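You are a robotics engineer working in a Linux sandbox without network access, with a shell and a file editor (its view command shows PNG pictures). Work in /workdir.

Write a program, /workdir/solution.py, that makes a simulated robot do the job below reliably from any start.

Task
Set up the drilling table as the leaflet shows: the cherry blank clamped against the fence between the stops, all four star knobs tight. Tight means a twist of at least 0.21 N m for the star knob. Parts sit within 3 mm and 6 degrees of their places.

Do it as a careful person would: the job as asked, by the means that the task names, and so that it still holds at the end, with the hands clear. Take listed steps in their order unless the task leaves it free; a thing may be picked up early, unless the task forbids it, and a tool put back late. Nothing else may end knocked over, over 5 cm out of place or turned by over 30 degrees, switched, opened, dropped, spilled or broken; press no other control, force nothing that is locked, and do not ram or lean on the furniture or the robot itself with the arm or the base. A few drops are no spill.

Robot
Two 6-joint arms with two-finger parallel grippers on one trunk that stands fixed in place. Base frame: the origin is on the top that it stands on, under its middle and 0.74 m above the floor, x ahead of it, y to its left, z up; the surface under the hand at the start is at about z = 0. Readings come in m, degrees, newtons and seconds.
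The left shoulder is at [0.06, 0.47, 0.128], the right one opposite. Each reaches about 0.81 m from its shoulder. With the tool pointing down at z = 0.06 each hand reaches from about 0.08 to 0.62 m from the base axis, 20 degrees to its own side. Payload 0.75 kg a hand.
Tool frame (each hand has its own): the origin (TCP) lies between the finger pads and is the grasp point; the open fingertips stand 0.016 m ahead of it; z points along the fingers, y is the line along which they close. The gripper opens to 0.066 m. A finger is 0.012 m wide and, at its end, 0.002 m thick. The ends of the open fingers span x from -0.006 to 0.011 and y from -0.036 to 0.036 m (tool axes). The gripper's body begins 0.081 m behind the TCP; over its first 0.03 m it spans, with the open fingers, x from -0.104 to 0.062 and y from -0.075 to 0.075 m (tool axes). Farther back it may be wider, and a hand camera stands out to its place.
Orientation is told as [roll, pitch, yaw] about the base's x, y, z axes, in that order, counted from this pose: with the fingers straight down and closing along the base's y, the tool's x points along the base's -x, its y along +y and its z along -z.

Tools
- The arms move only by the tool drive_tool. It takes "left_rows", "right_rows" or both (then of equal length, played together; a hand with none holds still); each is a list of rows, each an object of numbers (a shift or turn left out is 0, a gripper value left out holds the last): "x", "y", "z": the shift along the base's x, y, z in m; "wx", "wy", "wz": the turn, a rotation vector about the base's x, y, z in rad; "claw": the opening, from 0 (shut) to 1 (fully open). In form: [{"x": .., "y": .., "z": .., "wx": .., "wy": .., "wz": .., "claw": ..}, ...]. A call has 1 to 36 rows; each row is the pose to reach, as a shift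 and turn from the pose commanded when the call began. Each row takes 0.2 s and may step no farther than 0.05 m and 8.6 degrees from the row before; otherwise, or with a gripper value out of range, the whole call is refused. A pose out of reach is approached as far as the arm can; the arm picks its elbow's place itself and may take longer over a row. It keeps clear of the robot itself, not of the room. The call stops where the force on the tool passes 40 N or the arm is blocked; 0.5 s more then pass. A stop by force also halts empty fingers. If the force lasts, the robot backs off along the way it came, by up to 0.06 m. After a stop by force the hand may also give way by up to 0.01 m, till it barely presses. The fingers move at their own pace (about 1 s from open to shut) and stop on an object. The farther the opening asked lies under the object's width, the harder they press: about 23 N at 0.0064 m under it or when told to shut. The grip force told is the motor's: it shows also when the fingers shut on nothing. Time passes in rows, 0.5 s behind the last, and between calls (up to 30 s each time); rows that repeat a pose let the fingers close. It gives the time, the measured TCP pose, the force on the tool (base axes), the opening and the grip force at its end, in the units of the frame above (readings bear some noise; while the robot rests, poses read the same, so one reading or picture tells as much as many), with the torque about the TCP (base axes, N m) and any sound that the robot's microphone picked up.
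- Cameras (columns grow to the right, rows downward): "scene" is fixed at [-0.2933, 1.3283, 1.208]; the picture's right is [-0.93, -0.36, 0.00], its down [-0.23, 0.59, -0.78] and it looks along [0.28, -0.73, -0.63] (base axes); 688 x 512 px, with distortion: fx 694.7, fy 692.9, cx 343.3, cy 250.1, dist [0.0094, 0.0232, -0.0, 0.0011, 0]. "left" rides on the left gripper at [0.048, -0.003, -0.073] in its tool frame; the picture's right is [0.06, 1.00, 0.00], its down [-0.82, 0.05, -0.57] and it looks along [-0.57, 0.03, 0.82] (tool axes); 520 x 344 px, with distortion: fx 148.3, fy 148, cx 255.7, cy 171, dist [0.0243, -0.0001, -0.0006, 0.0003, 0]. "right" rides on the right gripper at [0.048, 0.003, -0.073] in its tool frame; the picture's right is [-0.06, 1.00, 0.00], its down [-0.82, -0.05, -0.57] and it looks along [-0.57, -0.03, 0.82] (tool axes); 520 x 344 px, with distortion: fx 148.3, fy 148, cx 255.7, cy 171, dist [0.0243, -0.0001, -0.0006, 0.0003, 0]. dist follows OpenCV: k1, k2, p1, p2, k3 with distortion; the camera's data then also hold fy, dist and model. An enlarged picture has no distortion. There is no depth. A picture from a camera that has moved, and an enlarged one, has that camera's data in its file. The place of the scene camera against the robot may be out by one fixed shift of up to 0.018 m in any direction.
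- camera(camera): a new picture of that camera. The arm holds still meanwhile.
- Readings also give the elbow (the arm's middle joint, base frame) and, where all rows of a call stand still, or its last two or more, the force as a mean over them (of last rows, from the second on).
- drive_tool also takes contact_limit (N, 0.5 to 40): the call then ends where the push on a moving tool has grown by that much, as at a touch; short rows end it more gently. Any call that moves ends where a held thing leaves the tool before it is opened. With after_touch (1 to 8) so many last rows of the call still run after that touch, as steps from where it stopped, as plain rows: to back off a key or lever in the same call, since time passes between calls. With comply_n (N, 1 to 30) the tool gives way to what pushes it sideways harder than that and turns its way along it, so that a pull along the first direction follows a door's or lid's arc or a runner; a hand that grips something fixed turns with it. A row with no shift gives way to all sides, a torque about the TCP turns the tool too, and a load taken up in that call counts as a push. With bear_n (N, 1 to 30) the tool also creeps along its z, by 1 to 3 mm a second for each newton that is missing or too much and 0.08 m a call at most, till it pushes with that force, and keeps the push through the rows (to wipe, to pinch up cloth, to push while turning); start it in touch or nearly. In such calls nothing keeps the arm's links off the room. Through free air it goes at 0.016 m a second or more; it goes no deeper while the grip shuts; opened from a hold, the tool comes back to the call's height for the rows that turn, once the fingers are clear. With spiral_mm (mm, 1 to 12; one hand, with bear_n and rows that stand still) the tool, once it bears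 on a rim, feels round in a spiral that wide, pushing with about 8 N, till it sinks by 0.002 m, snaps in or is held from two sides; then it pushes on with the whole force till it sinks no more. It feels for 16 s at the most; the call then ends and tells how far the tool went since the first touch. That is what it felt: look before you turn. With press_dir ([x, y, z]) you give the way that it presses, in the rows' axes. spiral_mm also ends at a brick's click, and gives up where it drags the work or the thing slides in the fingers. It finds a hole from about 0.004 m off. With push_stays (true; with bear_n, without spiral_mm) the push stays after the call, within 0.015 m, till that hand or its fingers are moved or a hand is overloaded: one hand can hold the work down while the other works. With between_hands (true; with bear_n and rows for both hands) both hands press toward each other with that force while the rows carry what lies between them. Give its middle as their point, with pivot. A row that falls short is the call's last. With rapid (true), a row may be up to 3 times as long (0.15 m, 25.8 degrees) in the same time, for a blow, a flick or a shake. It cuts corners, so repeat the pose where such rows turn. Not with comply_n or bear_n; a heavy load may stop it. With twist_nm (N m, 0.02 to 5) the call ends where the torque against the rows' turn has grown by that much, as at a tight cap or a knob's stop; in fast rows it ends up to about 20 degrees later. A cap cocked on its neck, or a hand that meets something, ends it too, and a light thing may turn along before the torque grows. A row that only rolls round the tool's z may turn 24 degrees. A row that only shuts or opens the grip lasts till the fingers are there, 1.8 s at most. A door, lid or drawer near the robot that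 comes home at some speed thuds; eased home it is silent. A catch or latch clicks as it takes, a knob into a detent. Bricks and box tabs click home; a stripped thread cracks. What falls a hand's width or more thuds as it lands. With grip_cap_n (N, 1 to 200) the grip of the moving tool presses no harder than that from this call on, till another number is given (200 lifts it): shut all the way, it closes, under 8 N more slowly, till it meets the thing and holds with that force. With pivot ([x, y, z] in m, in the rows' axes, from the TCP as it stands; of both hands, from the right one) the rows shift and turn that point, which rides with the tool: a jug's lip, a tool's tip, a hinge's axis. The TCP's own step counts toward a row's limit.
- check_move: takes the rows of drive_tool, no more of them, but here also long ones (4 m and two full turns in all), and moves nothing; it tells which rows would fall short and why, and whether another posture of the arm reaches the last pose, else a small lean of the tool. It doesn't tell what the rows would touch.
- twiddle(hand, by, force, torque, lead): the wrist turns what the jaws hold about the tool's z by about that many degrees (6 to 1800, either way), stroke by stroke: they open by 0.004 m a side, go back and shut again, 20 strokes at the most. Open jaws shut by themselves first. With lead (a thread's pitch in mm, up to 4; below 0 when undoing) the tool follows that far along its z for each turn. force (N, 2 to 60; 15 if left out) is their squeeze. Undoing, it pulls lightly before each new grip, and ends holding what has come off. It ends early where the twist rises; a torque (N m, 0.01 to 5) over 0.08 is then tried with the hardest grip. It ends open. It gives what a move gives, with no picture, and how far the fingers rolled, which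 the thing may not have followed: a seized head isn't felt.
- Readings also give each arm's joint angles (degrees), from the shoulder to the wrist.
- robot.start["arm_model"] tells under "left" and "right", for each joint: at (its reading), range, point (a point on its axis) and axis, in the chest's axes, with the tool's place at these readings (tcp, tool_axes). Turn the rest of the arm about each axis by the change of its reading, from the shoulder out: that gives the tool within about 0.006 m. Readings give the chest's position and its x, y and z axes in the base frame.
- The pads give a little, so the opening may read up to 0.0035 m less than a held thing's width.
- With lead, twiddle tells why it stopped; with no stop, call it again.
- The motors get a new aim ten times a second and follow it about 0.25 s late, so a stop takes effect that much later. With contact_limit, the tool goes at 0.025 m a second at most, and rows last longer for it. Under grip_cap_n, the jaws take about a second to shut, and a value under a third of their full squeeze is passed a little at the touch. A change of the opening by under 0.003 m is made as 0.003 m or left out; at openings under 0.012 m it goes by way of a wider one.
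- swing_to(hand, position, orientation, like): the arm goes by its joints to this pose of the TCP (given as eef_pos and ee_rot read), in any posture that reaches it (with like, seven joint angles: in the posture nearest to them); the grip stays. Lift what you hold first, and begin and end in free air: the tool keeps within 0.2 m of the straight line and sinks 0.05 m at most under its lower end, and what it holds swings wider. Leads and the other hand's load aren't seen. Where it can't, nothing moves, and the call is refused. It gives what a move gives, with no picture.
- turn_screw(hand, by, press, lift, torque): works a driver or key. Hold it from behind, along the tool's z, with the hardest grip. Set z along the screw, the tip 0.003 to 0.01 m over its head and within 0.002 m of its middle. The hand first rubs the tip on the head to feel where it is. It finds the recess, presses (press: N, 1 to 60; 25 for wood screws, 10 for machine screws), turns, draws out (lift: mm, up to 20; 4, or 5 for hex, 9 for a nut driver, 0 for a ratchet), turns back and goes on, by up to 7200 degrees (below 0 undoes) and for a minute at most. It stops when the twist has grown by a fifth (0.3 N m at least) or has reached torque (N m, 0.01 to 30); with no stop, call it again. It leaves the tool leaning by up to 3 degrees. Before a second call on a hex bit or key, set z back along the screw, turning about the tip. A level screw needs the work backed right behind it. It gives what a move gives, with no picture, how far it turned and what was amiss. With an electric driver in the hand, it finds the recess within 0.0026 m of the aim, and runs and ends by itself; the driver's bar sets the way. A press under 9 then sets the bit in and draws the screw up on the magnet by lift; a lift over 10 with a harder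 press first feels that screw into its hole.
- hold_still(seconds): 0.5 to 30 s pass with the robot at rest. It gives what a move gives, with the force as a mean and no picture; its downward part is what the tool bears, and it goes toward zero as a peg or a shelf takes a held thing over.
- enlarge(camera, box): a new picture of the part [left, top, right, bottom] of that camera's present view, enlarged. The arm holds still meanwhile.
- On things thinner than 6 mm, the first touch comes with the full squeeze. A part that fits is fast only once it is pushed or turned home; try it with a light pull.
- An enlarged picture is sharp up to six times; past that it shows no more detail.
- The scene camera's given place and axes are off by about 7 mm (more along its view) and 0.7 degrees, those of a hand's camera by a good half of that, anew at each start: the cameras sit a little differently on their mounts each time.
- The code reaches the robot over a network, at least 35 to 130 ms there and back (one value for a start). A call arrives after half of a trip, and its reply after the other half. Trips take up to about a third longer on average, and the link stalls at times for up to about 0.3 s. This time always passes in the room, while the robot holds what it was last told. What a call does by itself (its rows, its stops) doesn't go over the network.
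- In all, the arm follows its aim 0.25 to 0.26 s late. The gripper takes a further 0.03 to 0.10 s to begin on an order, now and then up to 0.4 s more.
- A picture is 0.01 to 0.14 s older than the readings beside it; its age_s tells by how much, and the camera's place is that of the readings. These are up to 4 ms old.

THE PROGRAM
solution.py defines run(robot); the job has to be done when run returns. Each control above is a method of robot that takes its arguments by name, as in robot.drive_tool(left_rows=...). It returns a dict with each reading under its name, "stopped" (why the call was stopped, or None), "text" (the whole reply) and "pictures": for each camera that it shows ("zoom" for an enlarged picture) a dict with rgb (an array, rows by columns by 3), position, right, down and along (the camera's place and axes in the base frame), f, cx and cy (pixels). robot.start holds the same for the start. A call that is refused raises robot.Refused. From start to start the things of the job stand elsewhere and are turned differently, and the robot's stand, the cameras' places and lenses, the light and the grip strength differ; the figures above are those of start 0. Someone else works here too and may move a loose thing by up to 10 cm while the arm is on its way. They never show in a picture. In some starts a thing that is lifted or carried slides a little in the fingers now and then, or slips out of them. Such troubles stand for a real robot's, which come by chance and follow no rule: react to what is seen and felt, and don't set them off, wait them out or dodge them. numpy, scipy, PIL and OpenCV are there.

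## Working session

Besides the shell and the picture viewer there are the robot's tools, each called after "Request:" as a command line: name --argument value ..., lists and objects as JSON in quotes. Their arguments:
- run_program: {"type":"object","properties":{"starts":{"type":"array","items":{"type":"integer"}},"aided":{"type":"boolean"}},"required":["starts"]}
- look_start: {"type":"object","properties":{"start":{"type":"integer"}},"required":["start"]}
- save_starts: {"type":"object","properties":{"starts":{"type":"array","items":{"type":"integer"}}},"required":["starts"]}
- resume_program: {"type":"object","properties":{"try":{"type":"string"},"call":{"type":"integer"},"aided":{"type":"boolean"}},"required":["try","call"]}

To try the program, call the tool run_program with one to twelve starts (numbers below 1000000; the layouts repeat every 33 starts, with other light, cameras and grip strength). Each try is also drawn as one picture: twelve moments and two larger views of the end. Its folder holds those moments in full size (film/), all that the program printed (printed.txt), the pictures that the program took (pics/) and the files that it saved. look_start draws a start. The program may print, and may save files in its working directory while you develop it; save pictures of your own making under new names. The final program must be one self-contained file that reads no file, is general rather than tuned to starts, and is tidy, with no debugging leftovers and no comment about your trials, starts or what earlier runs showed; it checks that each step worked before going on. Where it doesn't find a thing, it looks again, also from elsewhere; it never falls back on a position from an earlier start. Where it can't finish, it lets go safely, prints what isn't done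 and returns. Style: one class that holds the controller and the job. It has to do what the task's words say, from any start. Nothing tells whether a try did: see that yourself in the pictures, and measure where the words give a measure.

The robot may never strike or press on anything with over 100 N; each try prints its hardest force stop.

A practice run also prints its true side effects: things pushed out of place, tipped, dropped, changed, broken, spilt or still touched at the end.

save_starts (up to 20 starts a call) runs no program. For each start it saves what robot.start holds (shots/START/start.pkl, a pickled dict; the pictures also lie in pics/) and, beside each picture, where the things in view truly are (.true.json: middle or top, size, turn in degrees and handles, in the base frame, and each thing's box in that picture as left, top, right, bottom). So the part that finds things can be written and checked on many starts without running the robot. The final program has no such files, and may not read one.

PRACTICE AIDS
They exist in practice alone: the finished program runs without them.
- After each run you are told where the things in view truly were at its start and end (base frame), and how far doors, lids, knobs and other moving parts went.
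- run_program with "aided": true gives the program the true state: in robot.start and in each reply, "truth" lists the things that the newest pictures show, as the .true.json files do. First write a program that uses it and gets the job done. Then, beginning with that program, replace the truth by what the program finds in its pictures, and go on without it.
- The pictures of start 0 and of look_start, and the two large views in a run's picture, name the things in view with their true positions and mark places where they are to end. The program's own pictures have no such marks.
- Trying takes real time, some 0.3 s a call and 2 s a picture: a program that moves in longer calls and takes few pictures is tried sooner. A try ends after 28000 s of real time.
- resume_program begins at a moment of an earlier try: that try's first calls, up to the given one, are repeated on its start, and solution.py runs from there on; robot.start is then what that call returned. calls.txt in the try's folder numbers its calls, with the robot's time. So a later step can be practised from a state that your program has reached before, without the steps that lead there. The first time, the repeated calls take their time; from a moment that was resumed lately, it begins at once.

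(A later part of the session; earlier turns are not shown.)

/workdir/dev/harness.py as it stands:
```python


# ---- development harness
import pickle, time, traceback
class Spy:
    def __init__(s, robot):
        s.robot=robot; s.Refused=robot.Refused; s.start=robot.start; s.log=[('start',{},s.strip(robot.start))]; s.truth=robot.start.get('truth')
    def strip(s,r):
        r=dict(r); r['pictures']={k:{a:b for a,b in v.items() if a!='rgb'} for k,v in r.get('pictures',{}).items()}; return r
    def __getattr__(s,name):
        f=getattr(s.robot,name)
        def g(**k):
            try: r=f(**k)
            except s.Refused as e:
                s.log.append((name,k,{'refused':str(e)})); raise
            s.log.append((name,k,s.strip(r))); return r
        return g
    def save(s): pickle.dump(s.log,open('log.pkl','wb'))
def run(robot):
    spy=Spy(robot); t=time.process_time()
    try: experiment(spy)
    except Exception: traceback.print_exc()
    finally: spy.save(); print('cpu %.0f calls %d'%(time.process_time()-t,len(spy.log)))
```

View /workdir/v/m1.png

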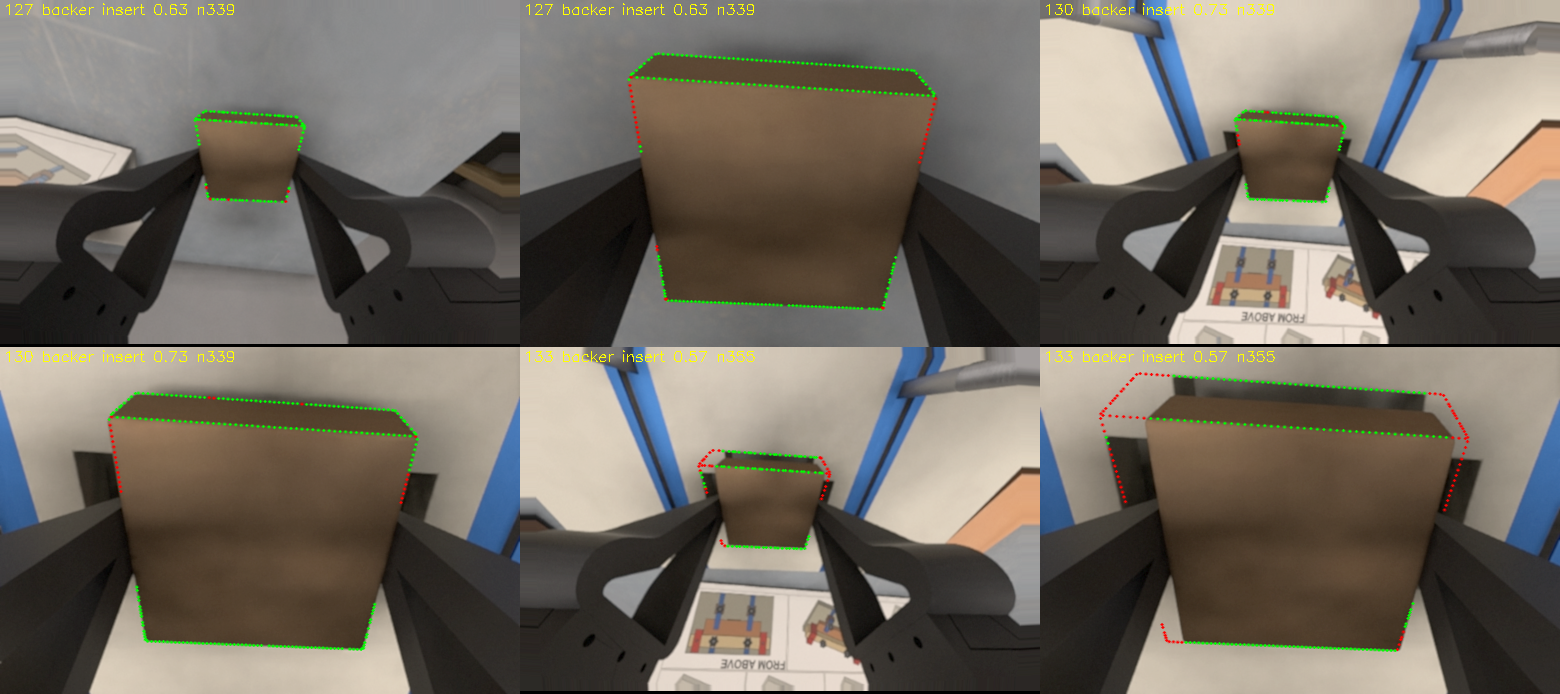

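```bash
cd /workdir && ls && wc -l src/*.py dev/*.py && cat mk.sh && cat src/00_head.py src/10_models.py
```

```text
__pycache__
dev
mk.sh
pics
runs
shots
solution.py
src
start0
v
   111 src/00_head.py
   189 src/10_models.py
   227 src/20_vision.py
   107 src/25_spot.py
   165 src/30_arm.py
   288 src/40_job.py
   147 src/50_pick.py
    29 src/60_knob.py
    14 dev/a1.py
    26 dev/a2.py
    42 dev/base.py
    26 dev/c1.py
     8 dev/c2.py
     8 dev/c3.py
    30 dev/c4.py
    32 dev/c5.py
    17 dev/c6.py
    21 dev/c7.py
    20 dev/cov.py
    23 dev/e1.py
    16 dev/e2.py
    11 dev/e3.py
    38 dev/e4.py
    25 dev/e5.py
    16 dev/e6.py
    17 dev/f1.py
    31 dev/f2.py
    94 dev/geo.py
    23 dev/harness.py
    22 dev/k1.py
    22 dev/k10.py
    22 dev/k11.py
    11 dev/k12.py
    25 dev/k13.py
     8 dev/k2.py
    15 dev/k3.py
    31 dev/k4.py
    26 dev/k5.py
     9 dev/k6.py
    47 dev/k7.py
    29 dev/k8.py
    14 dev/k9.py
    26 dev/kin.py
    51 dev/lib.py
    16 dev/mont.py
    14 dev/new.py
    84 dev/old_head.py
   204 dev/old_vision.py
    18 dev/plot.py
    56 dev/replay.py
    21 dev/s1.py
    20 dev/s2.py
    29 dev/s3.py
    16 dev/s4.py
    15 dev/s5.py
    24 dev/s6.py
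    35 dev/s7.py
    12 dev/s8.py
    14 dev/s9.py
    16 dev/t1.py
    35 dev/trace.py
    23 dev/u.py
    24 dev/x1.py
     9 dev/x2.py
    20 dev/x3.py
    34 dev/x4.py
    55 dev/x5.py
    21 dev/x6.py
    21 dev/x7.py
  2995 total
#!/bin/sh
cd /workdir; if [ -n "$1" ]; then cat src/*.py dev/harness.py dev/trace.py dev/$1.py > solution.py; else cat src/*.py > solution.py; fi; python3 -m py_compile solution.py
"""Sets up the drilling table: insert, fence, knobs, stops, blank, risers, hold-down arms, knobs.

Every part is found, and every fit is aimed, by matching the edges of a small model of it to
the pictures of the hand cameras. The table serves as the target on which the arms calibrate
themselves. Poses are 4 x 4 matrices; lengths are in metres, except in the models' drawings.
"""
from types import SimpleNamespace as Record

import cv2
import numpy as np
from scipy.linalg import block_diag
from scipy.ndimage import gaussian_filter1d
from scipy.spatial import ConvexHull
from scipy.spatial.transform import Rotation

X, Y, Z = np.eye(3)
DEG = np.pi / 180
MM = 1e-3
DOWN = np.diag([-1.0, 1.0, -1.0, 1.0])      # the tool with its fingers straight down


# ---------------------------------------------------------------- poses

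def shift(x=0.0, y=0.0, z=0.0):
    pose = np.eye(4)
    pose[:3, 3] = x, y, z
    return pose


def turn(axis, angle, about=(0.0, 0.0, 0.0)):
    pose = np.eye(4)
    pose[:3, :3] = cv2.Rodrigues(np.asarray(axis, float) * angle)[0]
    pose[:3, 3] = about - pose[:3, :3] @ about
    return pose


def flat(x, y, yaw=0.0, z=0.0):
    return shift(x, y, z) @ turn(Z, yaw)


def tool_pose(place, yaw, tilt=0.0):
    """The tool with its camera facing along yaw and its fingers tilted that way."""
    return shift(*place) @ turn(Z, yaw) @ turn(Y, -tilt) @ DOWN


def inverse(pose):
    back = np.eye(4)
    back[:3, :3] = pose[:3, :3].T
    back[:3, 3] = -pose[:3, :3].T @ pose[:3, 3]
    return back


def carry(pose, points):
    return np.asarray(points) @ pose[:3, :3].T + pose[:3, 3]


def from_vector(vector):
    """The pose of a shift and a rotation vector."""
    return shift(*vector[:3]) @ turn(vector[3:], 1.0)


def to_vector(pose):
    return gap(np.eye(4), pose)


def gap(start, goal):
    """Shift and rotation vector, in base axes, that lead from one pose to another."""
    return np.concatenate([goal[:3, 3] - start[:3, 3], cv2.Rodrigues(goal[:3, :3] @ start[:3, :3].T)[0].ravel()])


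def moved(pose, step):
    """The pose after a shift and a turn about its own origin, both in base axes."""
    result = turn(step[3:], 1.0) @ pose
    result[:3, 3] = pose[:3, 3] + step[:3]
    return result


def line(start, goal, stride):
    """Poses along the straight way from one pose to another, without the first."""
    step = gap(start, goal)
    count = int(max(norm(step[:3]) / stride, norm(step[3:]) / (6 * DEG))) + 1
    return [moved(start, share * step) for share in np.linspace(0, 1, count + 1)[1:]]


def raised(pose, height):
    return shift(z=height) @ pose


def heading(pose):
    return np.arctan2(pose[1, 0] - pose[0, 1], pose[0, 0] + pose[1, 1])


def lean(pose):
    return np.arccos(np.clip(pose[2, 2], -1, 1))


def wrap(angle, period=2 * np.pi):
    return (angle + period / 2) % period - period / 2


def unit(vectors):
    return vectors / np.maximum(np.linalg.norm(vectors, axis=-1, keepdims=True), 1e-12)


def norm(vector):
    return float(np.linalg.norm(vector))


def doubt_of(shifts, turns):
    """The covariance of a pose from its spread in millimetres and in degrees."""
    return np.diag(np.square(np.r_[np.broadcast_to(shifts, 3) * MM, np.broadcast_to(turns, 3) * DEG]))


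# ---------------------------------------------------------------- models, drawn in millimetres

EDGE_STEP = 1.0 * MM
# Red, green, blue, and how far the brightness may be off (as a logarithm).
BENCH, BLACK, HOLE, MASK = (112, 112, 112, 0.45), (28, 28, 28, 0.4), (14, 10, 8, 0.3), (20, 20, 20, 9.0)
BEIGE, POCKET, BLUE = (200, 192, 165, 0.1), (160, 153, 130, 0.1), (35, 90, 175, 0.7)
MAPLE, CHERRY, WALNUT = (235, 195, 140, 0.1), (190, 126, 86, 0.15), (122, 85, 68, 0.15)
FIBRE, RED, GREY = (145, 106, 72, 0.15), (190, 55, 42, 0.15), (70, 70, 72, 0.6)
STEEL, BRASS, PAPER = (140, 140, 140, 0.8), (95, 75, 30, 0.7), (225, 218, 212, 0.3)

TOP, TRACK, REAR, FRONT, PIN = 30, 70, 70, -45, 135.5     # table top, tracks, studs, fence pins
REAR_TIP, FRONT_TIP = 88.2, 78.4                          # tips of the studs


def solid(corners, colour):
    corners = np.asarray(corners, float) * MM
    middle = (corners.min(0) + corners.max(0)) / 2
    return Record(planes=np.unique(ConvexHull(corners).equations.round(9), axis=0), corners=corners,
                  middle=middle, radius=np.linalg.norm(corners - middle, axis=1).max(), colour=colour)


def both(half, middle=0.0):
    return middle - half, middle + half


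def box(xs, ys, zs, colour):
    return solid([(x, y, z) for x in xs for y in ys for z in zs], colour)


def circle(x, y, z, radius, count=24):
    angles = np.arange(count) * 2 * np.pi / count
    return np.c_[x + radius * np.cos(angles), y + radius * np.sin(angles), np.full(count, z)]


def rod(x, y, radius, zs, colour):
    return solid(np.vstack([circle(x, y, z, radius, 12) for z in zs]), colour)


def loop(corners):
    corners = np.asarray(corners, float)
    return list(zip(corners, np.roll(corners, -1, 0)))


def mirrored(half):
    return list(half) + [(-a, b) for a, b in half[::-1]]


def extruded(profile, axis, ends):
    """The edges of a profile that is drawn out along an axis."""
    first, last = (np.insert(np.asarray(profile, float), axis, end, 1) for end in ends)
    return loop(first) + loop(last) + list(zip(first, last))


def make_model(solids, lines=(), rods=(), holes=(), **traits):
    """Convex solids and points along their edges; rods and the mouths of holes stand upright."""
    lines, solids = list(lines), list(solids)
    for x, y, radius, low, high in rods:
        solids.append(solid(np.vstack([circle(x, y, low, radius, 12), circle(x, y, high - 1.2, radius, 12),
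                                       circle(x, y, high, radius - 0.9, 12)]), STEEL))
    for x, y, z, radius in holes:
        solids.append(rod(x, y, radius, (z - 1, z + 0.02), HOLE))
        lines += loop(circle(x, y, z, radius))
    points, tangents = [np.empty((0, 3))], [np.empty((0, 3))]
    for start, end in np.array(lines, float) * MM:
        count = max(1, round(norm(end - start) / EDGE_STEP))
        points.append(start + ((np.arange(count) + 0.5) / count)[:, None] * (end - start))
        tangents.append(np.tile(unit(end - start), (count, 1)))
    corners = np.vstack([piece.corners for piece in solids])
    middle = (corners.min(0) + corners.max(0)) / 2
    return Record(solids=solids, points=np.vstack(points), tangents=np.vstack(tangents), rods=np.array(rods) * MM,
                  corners=corners, middle=middle, radius=np.linalg.norm(corners - middle, axis=1).max(), **traits)


def table_model():
    xs, pocket, recess, inner, floor = both(110), both(28.7, 20), both(14.2, 20), TRACK - 10.5, TOP - 18
    half = [(28.7, 28.7), (14.2, 28.7), (14.2, 46.1)]
    cross = [(20 + x, y) for x, y in mirrored(half) + [(-x, -y) for x, y in mirrored(half)]]
    solids = [box(xs, both(170), (0, floor), POCKET), box((xs[0], pocket[0]), both(inner), (0, TOP), BEIGE),
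              box((pocket[1], xs[1]), both(inner), (0, TOP), BEIGE)]
    lines = loop([(x, y, TOP) for x, y in mirrored([(109.8, -170), (109.8, 170)])])
    lines += loop([(x, y, TOP) for x, y in cross]) + loop([(x, y, floor) for x, y in cross])
    rods = []
    for side in (-1, 1):
        y, notch = side * TRACK, (side * 28.7, side * 46.1)
        solids += [box(xs, (side * (TRACK + 10.5), side * 170), (0, TOP), BEIGE),
                   box(pocket, (notch[1], side * inner), (0, TOP), BEIGE),
                   box((pocket[0], recess[0]), notch, (0, TOP), BEIGE), box((recess[1], pocket[1]), notch, (0, TOP), BEIGE),
                   box(xs, both(10.5, y), (0, TOP - 5.7), BEIGE), box(xs, both(10.5, y), (TOP - 5.7, TOP - 5.5), BLUE)]
        for edge in (-1, 1):
            solids.append(box(xs, (y + edge * 5, y + edge * 10.5), (TOP - 5.5, TOP), BLUE))
            lines.append([(x, y + edge * 10.5, TOP) for x in xs])
        for x, tip in ((REAR, REAR_TIP), (FRONT, FRONT_TIP)):
            rods.append((x, y, 3.9, TOP - 5.5, tip))
            lines += loop(circle(x, y, tip, 3.0, 16))
    return make_model(solids, lines, rods, name="drilling table", symmetry=1, colour=BLUE, top=TOP,
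                      patches=[(xs, both(10.5, side * TRACK)) for side in (-1, 1)])


def block_model(name, half_x, half_y, height, colour, **traits):
    return make_model([box(both(half_x), both(half_y), (0, height), colour)],
                      extruded(mirrored([(half_x, -half_y), (half_x, half_y)]), 2, (0, height)),
                      name=name, colour=colour, top=height, patches=[(both(half_x), both(half_y))], **traits)


def fence_model():
    xs = both(20)
    solids = [box(xs, both(165), (10, 45), MAPLE)] + [box(xs, (side * 15, side * 165), (0, 10), MAPLE) for side in (-1, 1)]
    return make_model(solids, extruded(mirrored([(15, 10), (15, 0), (165, 0), (165, 45)]), 0, xs),
                      rods=[(0, y, 3.9, 45, 57) for y in both(PIN)], holes=[(0, y, 45, 4.8) for y in both(TRACK)],
                      name="maple fence", symmetry=2, colour=MAPLE, top=45, patches=[(xs, both(165))],
                      grips=[(90, 40, 0, 22)])


def stop_model():
    ys = both(15)
    solids = [box(both(38), ys, (45, 58), RED)] + [box((side * 20.8, side * 38), ys, (0, 45), RED) for side in (-1, 1)]
    return make_model(solids, extruded(mirrored([(20.8, 45), (20.8, 0), (38, 0), (38, 58)]), 1, ys),
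                      holes=[(0, 0, 58, 4.8)], name="stop block", symmetry=2, colour=RED, top=58,
                      patches=[(both(38), ys)], grips=[(0, 30, 0, 48)])


def riser_model():
    xs = both(20)
    solids = [box(xs, both(19), (5, 24), WALNUT), box(xs, both(4.55), (0, 5), WALNUT)]
    solids += [box(xs, (side * 11.4, side * 19), (24, 30), WALNUT) for side in (-1, 1)]
    profile = mirrored([(4.55, 0), (4.55, 5), (19, 5), (19, 30), (11.4, 30), (11.4, 24)])
    return make_model(solids, extruded(profile, 0, xs), holes=[(0, 0, 24, 4.65)], name="walnut riser", symmetry=2,
                      colour=WALNUT, top=30, patches=[(xs, both(19))], grips=[(0, 38, 0, 11), (90, 40, 0, 11)])


def clamp_model():
    body, nose = [(-20, 0), (50.3, 0), (50.3, 16), (-20, 16)], [(50.3, 0), (74, 0), (74, 6.3), (50.3, 15.8)]
    solids = [solid([(x, y, z) for x, z in profile for y in both(half)], BLUE) for profile, half in ((body, 11), (nose, 10.3))]
    return make_model(solids, extruded(body, 1, both(11)) + extruded(nose, 1, both(10.3)), holes=[(0, 0, 16, 5.0)],
                      name="hold-down arm", symmetry=1, colour=BLUE, top=16, patches=[((-20, 74), both(11))],
                      grips=[(0, 22, 33, 4), (180, 22, 33, 4)])


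def knob_model():
    star = circle(0, 0, 0, 1, 36)[:, :2] * np.tile([19, 17.8, 15.35, 14.35, 15.35, 17.8], 6)[:, None]
    lobes = [solid([(x, y, z) for x, y in [(0, 0), *np.roll(star, 3 - 6 * lobe, 0)[:7]] for z in (9.2, 21.2)], GREY)
             for lobe in range(6)]
    lines = loop([(x, y, 21.2) for x, y in star]) + loop([(x, y, 9.2) for x, y in star])
    return make_model(lobes + [rod(0, 0, 10.3, (0, 9.2), BRASS)], lines, holes=[(0, 0, 21.2, 4.8)], name="star knob",
                      symmetry=6, colour=GREY, top=21.2, grips=[(0, 38, 0, 8)])


def leaflet_model():
    profile = [(0, 0), (193, 0), (147, 265)]
    return make_model([solid([(x, y, z) for x, z in profile for y in both(210)], PAPER)],
                      loop([(0, -210, 0), (0, 210, 0), (147, 210, 265), (147, -210, 265)]), name="leaflet")


def stand_model():
    """The robot's mast and the pedestals of its arms."""
    solids = [rod(0, 0, 52, (0, 35), MASK), rod(0, 0, 34, (35, 100), MASK), rod(0, 0, 22, (100, 500), MASK)]
    for y in both(470):
        solids += [rod(60, y, 105, (0, 8), BENCH), rod(60, y, 62, (0, 140), MASK)]
    return make_model(solids)


def finger_model(opening, margin=0.0):
    """Both fingers in the tool's frame; with a margin, as a mask that also covers their roots."""
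    solids, lines = [], []
    for side in (-1, 1):
        def place(x, y, z):
            return np.array([x, side * (opening / MM / 2 + y), z])
        near, near_out, far = place(7.7, 0, 16.1), place(7.7, 2.1, 16.1), place(-2.2, 0, 16.1)
        back, shoulder = place(-26.3, 6.6, -52), place(18.1, 24.9, -36)
        corners = [near, near_out, far, place(-2.2, 2.1, 16.1), back, place(-26.3, 24.9, -52), shoulder, place(18.1, 5, -36)]
        if margin:
            root = [place(x, y, z) for x, z in ((18, -31), (28, -42), (28, -60), (-27, -52), (0, -80), (-27, -80)) for y in (4, 36)]
            solids += [solid([corner + way * margin for corner in piece for way in (X, -X, Y, -Y, Z)], MASK)
                       for piece in (corners, root)]
        else:
            solids.append(solid(corners, BLACK))
            lines += [(near, far), (far, far + 0.7 * (back - far)), (near_out, near_out + 0.6 * (shoulder - near_out))]
    return make_model(solids, lines)


# A grip is the fingers' heading, the width between them, and their tips' x and z on the part.
TABLE, FENCE, STOP, RISER = table_model(), fence_model(), stop_model(), riser_model()
CLAMP, KNOB = clamp_model(), knob_model()
INSERT = block_model("backer insert", 27.9, 27.9, 17.8, FIBRE, symmetry=4, grips=[(0, 56, 0, 5)])
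BLANK = block_model("cherry blank", 27.4, 119.5, 19, CHERRY, symmetry=2, grips=[(90, 55, 0, 5)])
RACK, LEAFLET, STAND = block_model("rack", 70, 28, 11.5, FIBRE, symmetry=2), leaflet_model(), stand_model()
KIT = ((FENCE, 1), (BLANK, 1), (RACK, 1), (STOP, 2), (CLAMP, 2), (INSERT, 1), (RISER, 2), (KNOB, 4))
```

```bash
cd /workdir && cat src/20_vision.py src/25_spot.py
```

```text
# ---------------------------------------------------------------- matching models to pictures

CHANNELS = np.array([[1 / 3, 1 / 3, 1 / 3], [0.7, 0.0, -0.7], [0.4, -0.8, 0.4]], np.float32)


def make_view(picture, pose, balance=1.0):
    """A picture without distortion, as brightness and two colour channels, with its camera's pose."""
    rgb, f = np.ascontiguousarray(picture["rgb"]), picture["f"]
    centre, valid = np.array([picture["cx"], picture["cy"]], float), np.ones(rgb.shape[:2], np.uint8)
    if "dist" in picture:
        lens = np.array([[f, 0, centre[0]], [0, picture["fy"], centre[1]], [0, 0, 1]])
        ideal = np.array([[f, 0, centre[0]], [0, f, centre[1]], [0, 0, 1]])
        maps = cv2.initUndistortRectifyMap(lens, np.asarray(picture["dist"], float), None, ideal,
                                           rgb.shape[1::-1], cv2.CV_32FC1)
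        rgb = cv2.remap(rgb, *maps, cv2.INTER_CUBIC, borderMode=cv2.BORDER_REPLICATE)
        valid = cv2.remap(valid, *maps, cv2.INTER_NEAREST)
    rgb = (rgb * balance).astype(np.float32)
    return Record(rgb=rgb, image=rgb @ CHANNELS.T, f=f, centre=centre, size=np.array(rgb.shape[1::-1]),
                  valid=cv2.erode(valid, np.ones((9, 9), np.uint8), borderValue=0) > 0, pose=pose, slopes={},
                  reach=9.0, masks=[])


def project(view, points):
    """Pixels and depths of points."""
    local = carry(inverse(view.pose), points)
    depth = np.maximum(local[..., 2], 5 * MM)
    return view.f * local[..., :2] / depth[..., None] + view.centre, local[..., 2]


def rays(view, pixels):
    local = np.concatenate([(pixels - view.centre) / view.f, np.ones_like(pixels[..., :1])], -1)
    return unit(local @ view.pose[:3, :3].T)


def inside(view, pixels):
    index = np.clip(pixels, 0, view.size - 1).astype(int)
    return view.valid[index[..., 1], index[..., 0]]


def sample(image, pixels):
    """Interpolated values at a rows x columns x 2 array of pixels."""
    return cv2.remap(image, pixels.astype(np.float32), None, cv2.INTER_LINEAR, borderMode=cv2.BORDER_REPLICATE)


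def cast(bodies, origin, directions):
    """What rays meet first: distance, expected colour, doubt in its brightness, and which body."""
    count = len(directions)
    distance, owner = np.full(count, np.inf), np.full(count, -1)
    colour, doubt = np.tile(np.array(BENCH[:3], float), (count, 1)), np.full(count, BENCH[3])
    normal = np.tile(Z, (count, 1))
    for number, (model, pose) in enumerate(bodies):
        start, ways = carry(inverse(pose), origin), directions @ pose[:3, :3]
        offset = model.middle - start
        if not np.any(offset @ offset - (ways @ offset) ** 2 < model.radius ** 2):
            continue
        for piece in model.solids:
            offset = piece.middle - start
            near = np.flatnonzero(offset @ offset - (ways @ offset) ** 2 < piece.radius ** 2)
            if not len(near):
                continue
            rate = ways[near] @ piece.planes[:, :3].T
            reach = -(piece.planes[:, :3] @ start + piece.planes[:, 3]) / np.where(rate == 0, 1e-12, rate)
            entries = np.where(rate < 0, reach, -np.inf)
            entry = entries.max(1)
            hit = (entry < np.where(rate >= 0, reach, np.inf).min(1)) & (entry > 0) & (entry < distance[near])
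            near = near[hit]
            distance[near], owner[near] = entry[hit], number
            colour[near], doubt[near] = piece.colour[:3], piece.colour[3]
            normal[near] = piece.planes[entries[hit].argmax(1), :3] @ pose[:3, :3].T
    upward = np.clip(normal[:, 2], 0, 1)
    return Record(distance=distance, owner=owner, normal=normal, doubt=doubt + 0.3 * (1 - upward),
                  colour=colour * (0.45 + 0.55 * upward)[:, None])


def clearance(points, bodies):
    """How far the nearest of these points lies from the bodies, up to 3 cm; below zero inside one."""
    least = 30 * MM
    for model, pose in bodies:
        local = carry(inverse(pose), points)
        if np.linalg.norm(local - model.middle, axis=1).min() < model.radius + least:
            for piece in model.solids:
                least = min(least, (local @ piece.planes[:, :3].T + piece.planes[:, 3]).max(1).min())
    return least


def tint(colour):
    """Colour without brightness."""
    channels = (np.asarray(colour, float) + 6) @ CHANNELS.T
    return channels[..., 1:] / channels[..., :1]


def visible_edges(view, bodies, others=(), spacing=4.0):
    """The edge points of bodies that the view shows, with the contrast to expect across each."""
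    eye = view.pose[:3, 3]
    points, tangents, steps = [], [], []
    for model, pose in bodies:
        own, along = model.points, model.tangents
        local = carry(inverse(pose), eye)
        for x, y, radius, low, high in model.rods:
            side = unit(np.cross(Z, local - (x, y, 0))) * radius
            line = np.array([[x, y, z] for z in np.arange(low + EDGE_STEP / 2, high - 2 * MM, EDGE_STEP)])
            own = np.vstack([own, line + side, line - side])
            along = np.vstack([along, np.tile(Z, (2 * len(line), 1))])
        points.append(carry(pose, own))
        tangents.append(along @ pose[:3, :3].T)
        steps.append(np.arange(len(own)))
    points, tangents, steps = np.vstack(points), np.vstack(tangents), np.concatenate(steps)
    pixels, depth = project(view, points)
    run = project(view, points + EDGE_STEP * tangents)[0] - pixels
    length = np.maximum(np.linalg.norm(run, axis=1), 1e-6)
    keep = (depth > 0.02) & inside(view, pixels) & (steps * 0.618034 % 1 < length / spacing)
    points, pixels, run = points[keep], pixels[keep], unit(run[keep])
    normals = np.c_[-run[:, 1], run[:, 0]]
    everything = list(bodies) + list(others) + view.masks
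    reach = np.linalg.norm(points - eye, axis=1)
    seen = cast(everything, eye, unit(points - eye)).distance > reach - 0.8 * MM
    points, pixels, normals = points[seen], pixels[seen], normals[seen]
    ahead, behind = (cast(everything, eye, rays(view, pixels + side * normals)) for side in (1.5, -1.5))
    change = (ahead.colour - behind.colour) @ CHANNELS.T
    hue = tint(ahead.colour) - tint(behind.colour)
    ratio = np.abs(np.log(ahead.colour.mean(1) / behind.colour.mean(1)))
    sure = ratio > np.hypot(ahead.doubt, behind.doubt)
    coloured = np.linalg.norm(hue, axis=1) > 0.22
    contrast = np.where(coloured[:, None], np.c_[np.zeros(len(hue)), unit(hue)], X)
    contrast = unit(np.where(sure[:, None], unit(change) + 0.7 * coloured[:, None] * contrast, contrast))
    real = (ratio > 0.02) | coloured | (np.sum(ahead.normal * behind.normal, 1) < 0.95)
    real &= np.maximum(ahead.doubt, behind.doubt) < MASK[3]
    return Record(points=points[real], pixels=pixels[real], normals=normals[real], contrast=contrast[real],
                  signed=(sure | coloured)[real])


def pixel_rates(view, points, normals, frame):
    """How fast edge points cross their edges in the picture as the frame shifts and turns."""
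    local = carry(inverse(view.pose), points)
    across = np.c_[normals, -np.sum(normals * local[:, :2], 1) / local[:, 2]] * (view.f / local[:, 2:])
    across = across @ view.pose[:3, :3].T @ frame[:3, :3]
    return np.c_[across, np.cross(carry(inverse(frame), points), across)]


def edge_peaks(view, edges, reach):
    """Places and strengths (0 to 1) of the contrast steps on a line across each edge point."""
    offsets = np.arange(-reach - 2, reach + 3.0)
    lines = edges.pixels[:, None] + offsets[:, None] * edges.normals[:, None]
    along = (edges.normals[:, ::-1] * (1, -1))[:, None]
    profile = sum(sample(view.image, lines + side * along) for side in (-2, -1, 0, 1, 2)) / 5
    slope = np.einsum("nkc,nc->nk", gaussian_filter1d(profile, 0.9, axis=1, order=1), edges.contrast)
    slope = np.where(edges.signed[:, None], slope, np.abs(slope))
    before, here, after = slope[:, :-2], slope[:, 1:-1], slope[:, 2:]
    peak = (here > before) & (here >= after) & (here > 1.0)
    places = offsets[1:-1] + np.where(peak, 0.5 * (before - after) / np.minimum(before - 2 * here + after, -1e-6), 0)
    return places, np.where(peak, here ** 2 / (here ** 2 + 3.0 ** 2), 0.0)


def refine(views, bodies, frame, doubt, others=(), start=np.eye(4), reaches=(8, 4, 3)):
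    """Moves rigidly joined bodies onto their edges in the views.

    doubt is the covariance of their place, along and about the axes of frame. The result holds the
    move, the share of their edges that was found, and the doubt that remains.
    """
    total, prior = to_vector(inverse(frame) @ start @ frame), np.linalg.inv(doubt)
    result = Record(move=start, share=0.0, count=0, doubt=doubt)
    for reach in reaches:
        found = []
        for view in views:
            edges = visible_edges(view, [(model, result.move @ pose) for model, pose in bodies], others)
            if len(edges.points) >= 8:
                found.append((pixel_rates(view, edges.points, edges.normals, result.move @ frame),
                              *edge_peaks(view, edges, reach)))
        if not found:
            return Record(move=start, share=0.0, count=0, doubt=doubt)
        rates, places, strengths = map(np.concatenate, zip(*found))
        rows, step = np.arange(len(places)), np.zeros(6)
        noise = 0.5 ** 2 * max(len(rows) / 25, 1)
        for width in np.geomspace(reach / 1.5, 0.8, 8):
            votes = strengths * np.exp(-0.5 * ((places - (rates @ step)[:, None]) / width) ** 2)
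            best = votes.argmax(1)
            weights = votes[rows, best] / noise
            information = rates.T @ (weights[:, None] * rates) + prior
            step = np.linalg.solve(information, rates.T @ (weights * places[rows, best]) - prior @ total)
        total = to_vector(from_vector(total) @ from_vector(step))
        result = Record(move=frame @ from_vector(total) @ inverse(frame), share=float(votes[rows, best].mean()),
                        count=len(rows), doubt=np.linalg.inv(information))
    return result


def edge_scores(view, edges, pixels, blur):
    """How well the edges, drawn at each of many sets of pixels, lie on contrast in the view."""
    if blur not in view.slopes:
        smooth = cv2.GaussianBlur(view.image, (0, 0), blur)
        view.slopes[blur] = [cv2.Sobel(smooth, cv2.CV_32F, *way, scale=blur / 8) for way in ((1, 0), (0, 1))]
    across, down = (np.einsum("hnc,nc->hn", sample(slope, pixels), edges.contrast) for slope in view.slopes[blur])
    slope = across * edges.normals[:, 0] + down * edges.normals[:, 1]
    stray = np.abs(across * edges.normals[:, 1] - down * edges.normals[:, 0])
    slope = np.maximum(np.where(edges.signed, slope, np.abs(slope)) - stray, 0)
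    return np.mean(inside(view, pixels) * slope ** 2 / (slope ** 2 + 4.0 ** 2), 1)


def search(view, bodies, frame, doubt, others=(), keep=3):
    """The best few of many trial moves, drawn from the doubt and then from around the best."""
    edges = visible_edges(view, bodies, others)
    if len(edges.points) < 12:
        return []
    chosen = slice(None, None, len(edges.points) // 140 + 1)
    edges = Record(**{name: value[chosen] for name, value in vars(edges).items()})
    local = carry(inverse(frame), edges.points)
    spread = np.random.default_rng(0).standard_normal((1500, 6)) @ np.linalg.cholesky(doubt).T
    steps = 1.2 * spread
    for blur, narrowing in ((4.0, 0.35), (2.0, 0.0)):
        points = local @ Rotation.from_rotvec(steps[:, 3:]).as_matrix().transpose(0, 2, 1) + steps[:, None, :3]
        pixels = project(view, carry(frame, points))[0]
        scores, found = edge_scores(view, edges, pixels, blur), []
        while len(found) < (2 * keep if narrowing else keep) and (not found or scores.max() > 0):
            found.append(scores.argmax())
            scores[np.linalg.norm(pixels - pixels[found[-1]], axis=2).mean(1) < 1.5 * blur] = 0
        steps = np.resize(steps[found], spread.shape) + narrowing * spread
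    return [frame @ from_vector(step) @ inverse(frame) for step in steps[:len(found)]]


def match(views, bodies, frame, doubt, others=(), enough=0.8):
    """The best fit of the bodies within the doubt; the first view is the widest."""
    fit = refine(views[:1], bodies, frame, doubt, others)
    if fit.share < enough:
        fits = [refine(views[:1], bodies, frame, doubt, others, start, (5, 3))
                for start in search(views[0], bodies, frame, doubt, others)]
        fit = max([fit] + fits, key=lambda other: other.share * min(other.count, max(fit.count, 30)))
    return refine(views, bodies, frame, doubt, others, fit.move) if len(views) > 1 else fit


# ---------------------------------------------------------------- finding things on the bench

CELL = 2.5 * MM
GROUND = np.stack(np.meshgrid(np.arange(-0.22, 0.8, CELL), np.arange(-0.76, 0.76, CELL), [0.0], indexing="ij"), -1)[:, :, 0]


def hide(view, bodies):
    """Notes how far the view reaches before it meets these bodies."""
    pixels = np.stack(np.meshgrid(*(np.arange(2.0, side, 4) for side in view.size)), -1)
    reach = cast(bodies, view.pose[:3, 3], rays(view, pixels).reshape(-1, 3)).distance.reshape(pixels.shape[:2])
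    view.reach = np.minimum(view.reach, reach.clip(0, 9)).astype(np.float32)


def seen_from_above(view, places):
    """The colours of these places in the view, and how well it shows each of them (0 to 1)."""
    pixels, depth = project(view, places)
    offsets = view.pose[:3, 3] - places
    distance = np.linalg.norm(offsets, axis=2)
    free = sample(cv2.erode(view.reach, None), pixels / 4 - 0.5) > distance - 4 * MM
    steep = offsets[..., 2] / distance
    return sample(view.rgb, pixels), ((depth > 0) & inside(view, pixels) & free & (steep > 0.55)) * steep ** 12


def likeness(model, colours):
    """How much each cell looks like the model's top, from 0 to 1. A knob is grey, so it is known by its dark hole."""
    if model is KNOB:
        light = np.log(np.maximum(colours.mean(2), 0) + 5)
        ring = cv2.circle(np.zeros((9, 9), np.uint8), (4, 4), 4, 1)
        return np.clip((cv2.erode(light, ring) - light) / 0.6, 0, 1)
    tints = (tint(colours) @ (1, 1j)) / (tint(model.colour[:3]) @ (1, 1j))
    leeway = np.interp(colours.max(2), (200, 245), (7 * DEG, 30 * DEG))
    return np.exp(-0.5 * (np.angle(tints) / leeway) ** 2) * np.clip(np.abs(tints) * 3 - 0.7, 0, 1)


def footprint(model, yaw):
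    """The cells under the model's top, and those of a band around it."""
    reach = int((norm(model.middle[:2]) + model.radius) / CELL) + 8
    steps = np.arange(-reach, reach + 1) * CELL / MM
    x, y = np.moveaxis(np.stack(np.meshgrid(steps, steps, indexing="ij"), -1) @ turn(Z, yaw)[:2, :2], -1, 0)
    if model is KNOB:
        masks = np.hypot(x, y) < 4, np.abs(np.hypot(x, y) - 28) < 5
    else:
        outside = np.min([np.max([xs[0] - x, x - xs[1], ys[0] - y, y - ys[1]], 0) for xs, ys in model.patches], 0)
        masks = outside < 0, np.abs(outside - 9) < 5
    return [(mask / mask.sum()).astype(np.float32) for mask in masks]


def stands_free(model, pose, others):
    core = model.middle + np.array([(0, 0, 0), X, -X, Y, -Y]) * 8 * MM
    return clearance(carry(pose, core), others) > 0


def spot(views, model, ground, others, keep):
    """Where patches of the model's colour and outline lie on free ground, as (score, pose) pairs."""
    like, weight = np.zeros((2, *ground.shape[:2]), np.float32)
    for view in views:
        middle = ((view.pose[:2, 3] - ground[0, 0, :2]) / CELL).astype(int)
        window = tuple(slice(max(cell - 150, 0), cell + 150) for cell in middle)
        colours, shown = seen_from_above(view, ground[window] + model.top * MM * Z)
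        if shown.any():
            like[window] += shown * likeness(model, colours)
            weight[window] += shown
    layers = like / np.maximum(weight, 1e-9), (weight > 0).astype(np.float32)
    period = 2 * np.pi / max(model.symmetry, 2)
    yaws = [0.0] if model is KNOB else np.arange(0, period, min(15 * DEG, 12 * MM / model.radius))
    scores = []
    for yaw in yaws:
        on_top, top_shown, on_band, band_shown = (cv2.filter2D(layer, -1, cells, borderType=cv2.BORDER_CONSTANT)
                                                  for cells in footprint(model, yaw) for layer in layers)
        scores.append((on_top / np.maximum(top_shown, 0.4) - on_band / np.maximum(band_shown, 0.4)) * top_shown.clip(0) ** 0.5)
    scores, best = np.max(scores, 0), np.argmax(scores, 0)
    found = []
    while len(found) < keep and scores.max() > (0.12 if model is KNOB else 0.3):
        cell = np.unravel_index(scores.argmax(), scores.shape)
        pose = shift(*ground[cell]) @ turn(Z, yaws[best[cell]])
        free = stands_free(model, pose, others)
        if free:
            found.append((float(scores[cell]), pose))
        scores[np.linalg.norm(ground - ground[cell], axis=2) < (max(25 * MM, 0.8 * model.radius) if free else 10 * MM)] = 0
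    return found


def ways_to_lie(model, pose):
    """The poses that share this one's outline but differ in their edges."""
    if model is KNOB:
        return [pose @ turn(Z, yaw * DEG) for yaw in (0, 15, 30, 45)]
    if model is RISER:
        upright = [flat(*carry(pose, model.middle)[:2], heading(pose) + yaw, pose[2, 3]) for yaw in (0, np.pi / 2)]
        return [pose] + [each @ turn(X, tilt * DEG, model.middle) for each in upright for tilt in (0, -20, 20)]
    return [pose, pose @ turn(Z, np.pi, model.middle)] if model.symmetry == 1 else [pose]


def identify(views, model, pose, doubt, others):
    """The way of lying that fits the views best, as a fit that also holds the pose."""
    fits = []
    for each in ways_to_lie(model, pose):
        fits.append(match(views, [(model, each)], each @ shift(*model.middle), doubt, others))
        fits[-1].pose = fits[-1].move @ each
    return max(fits, key=lambda fit: fit.share)


def best_views(views, model, pose):
    """The views in the order of how much they show of a thing, and from how near."""
    corners = carry(pose, model.corners[::len(model.corners) // 40 + 1] * (1, 1, 0) + model.top * MM * Z)[None]
    return sorted(views, key=lambda view: -np.mean(seen_from_above(view, corners)[1] ** 0.1))
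```

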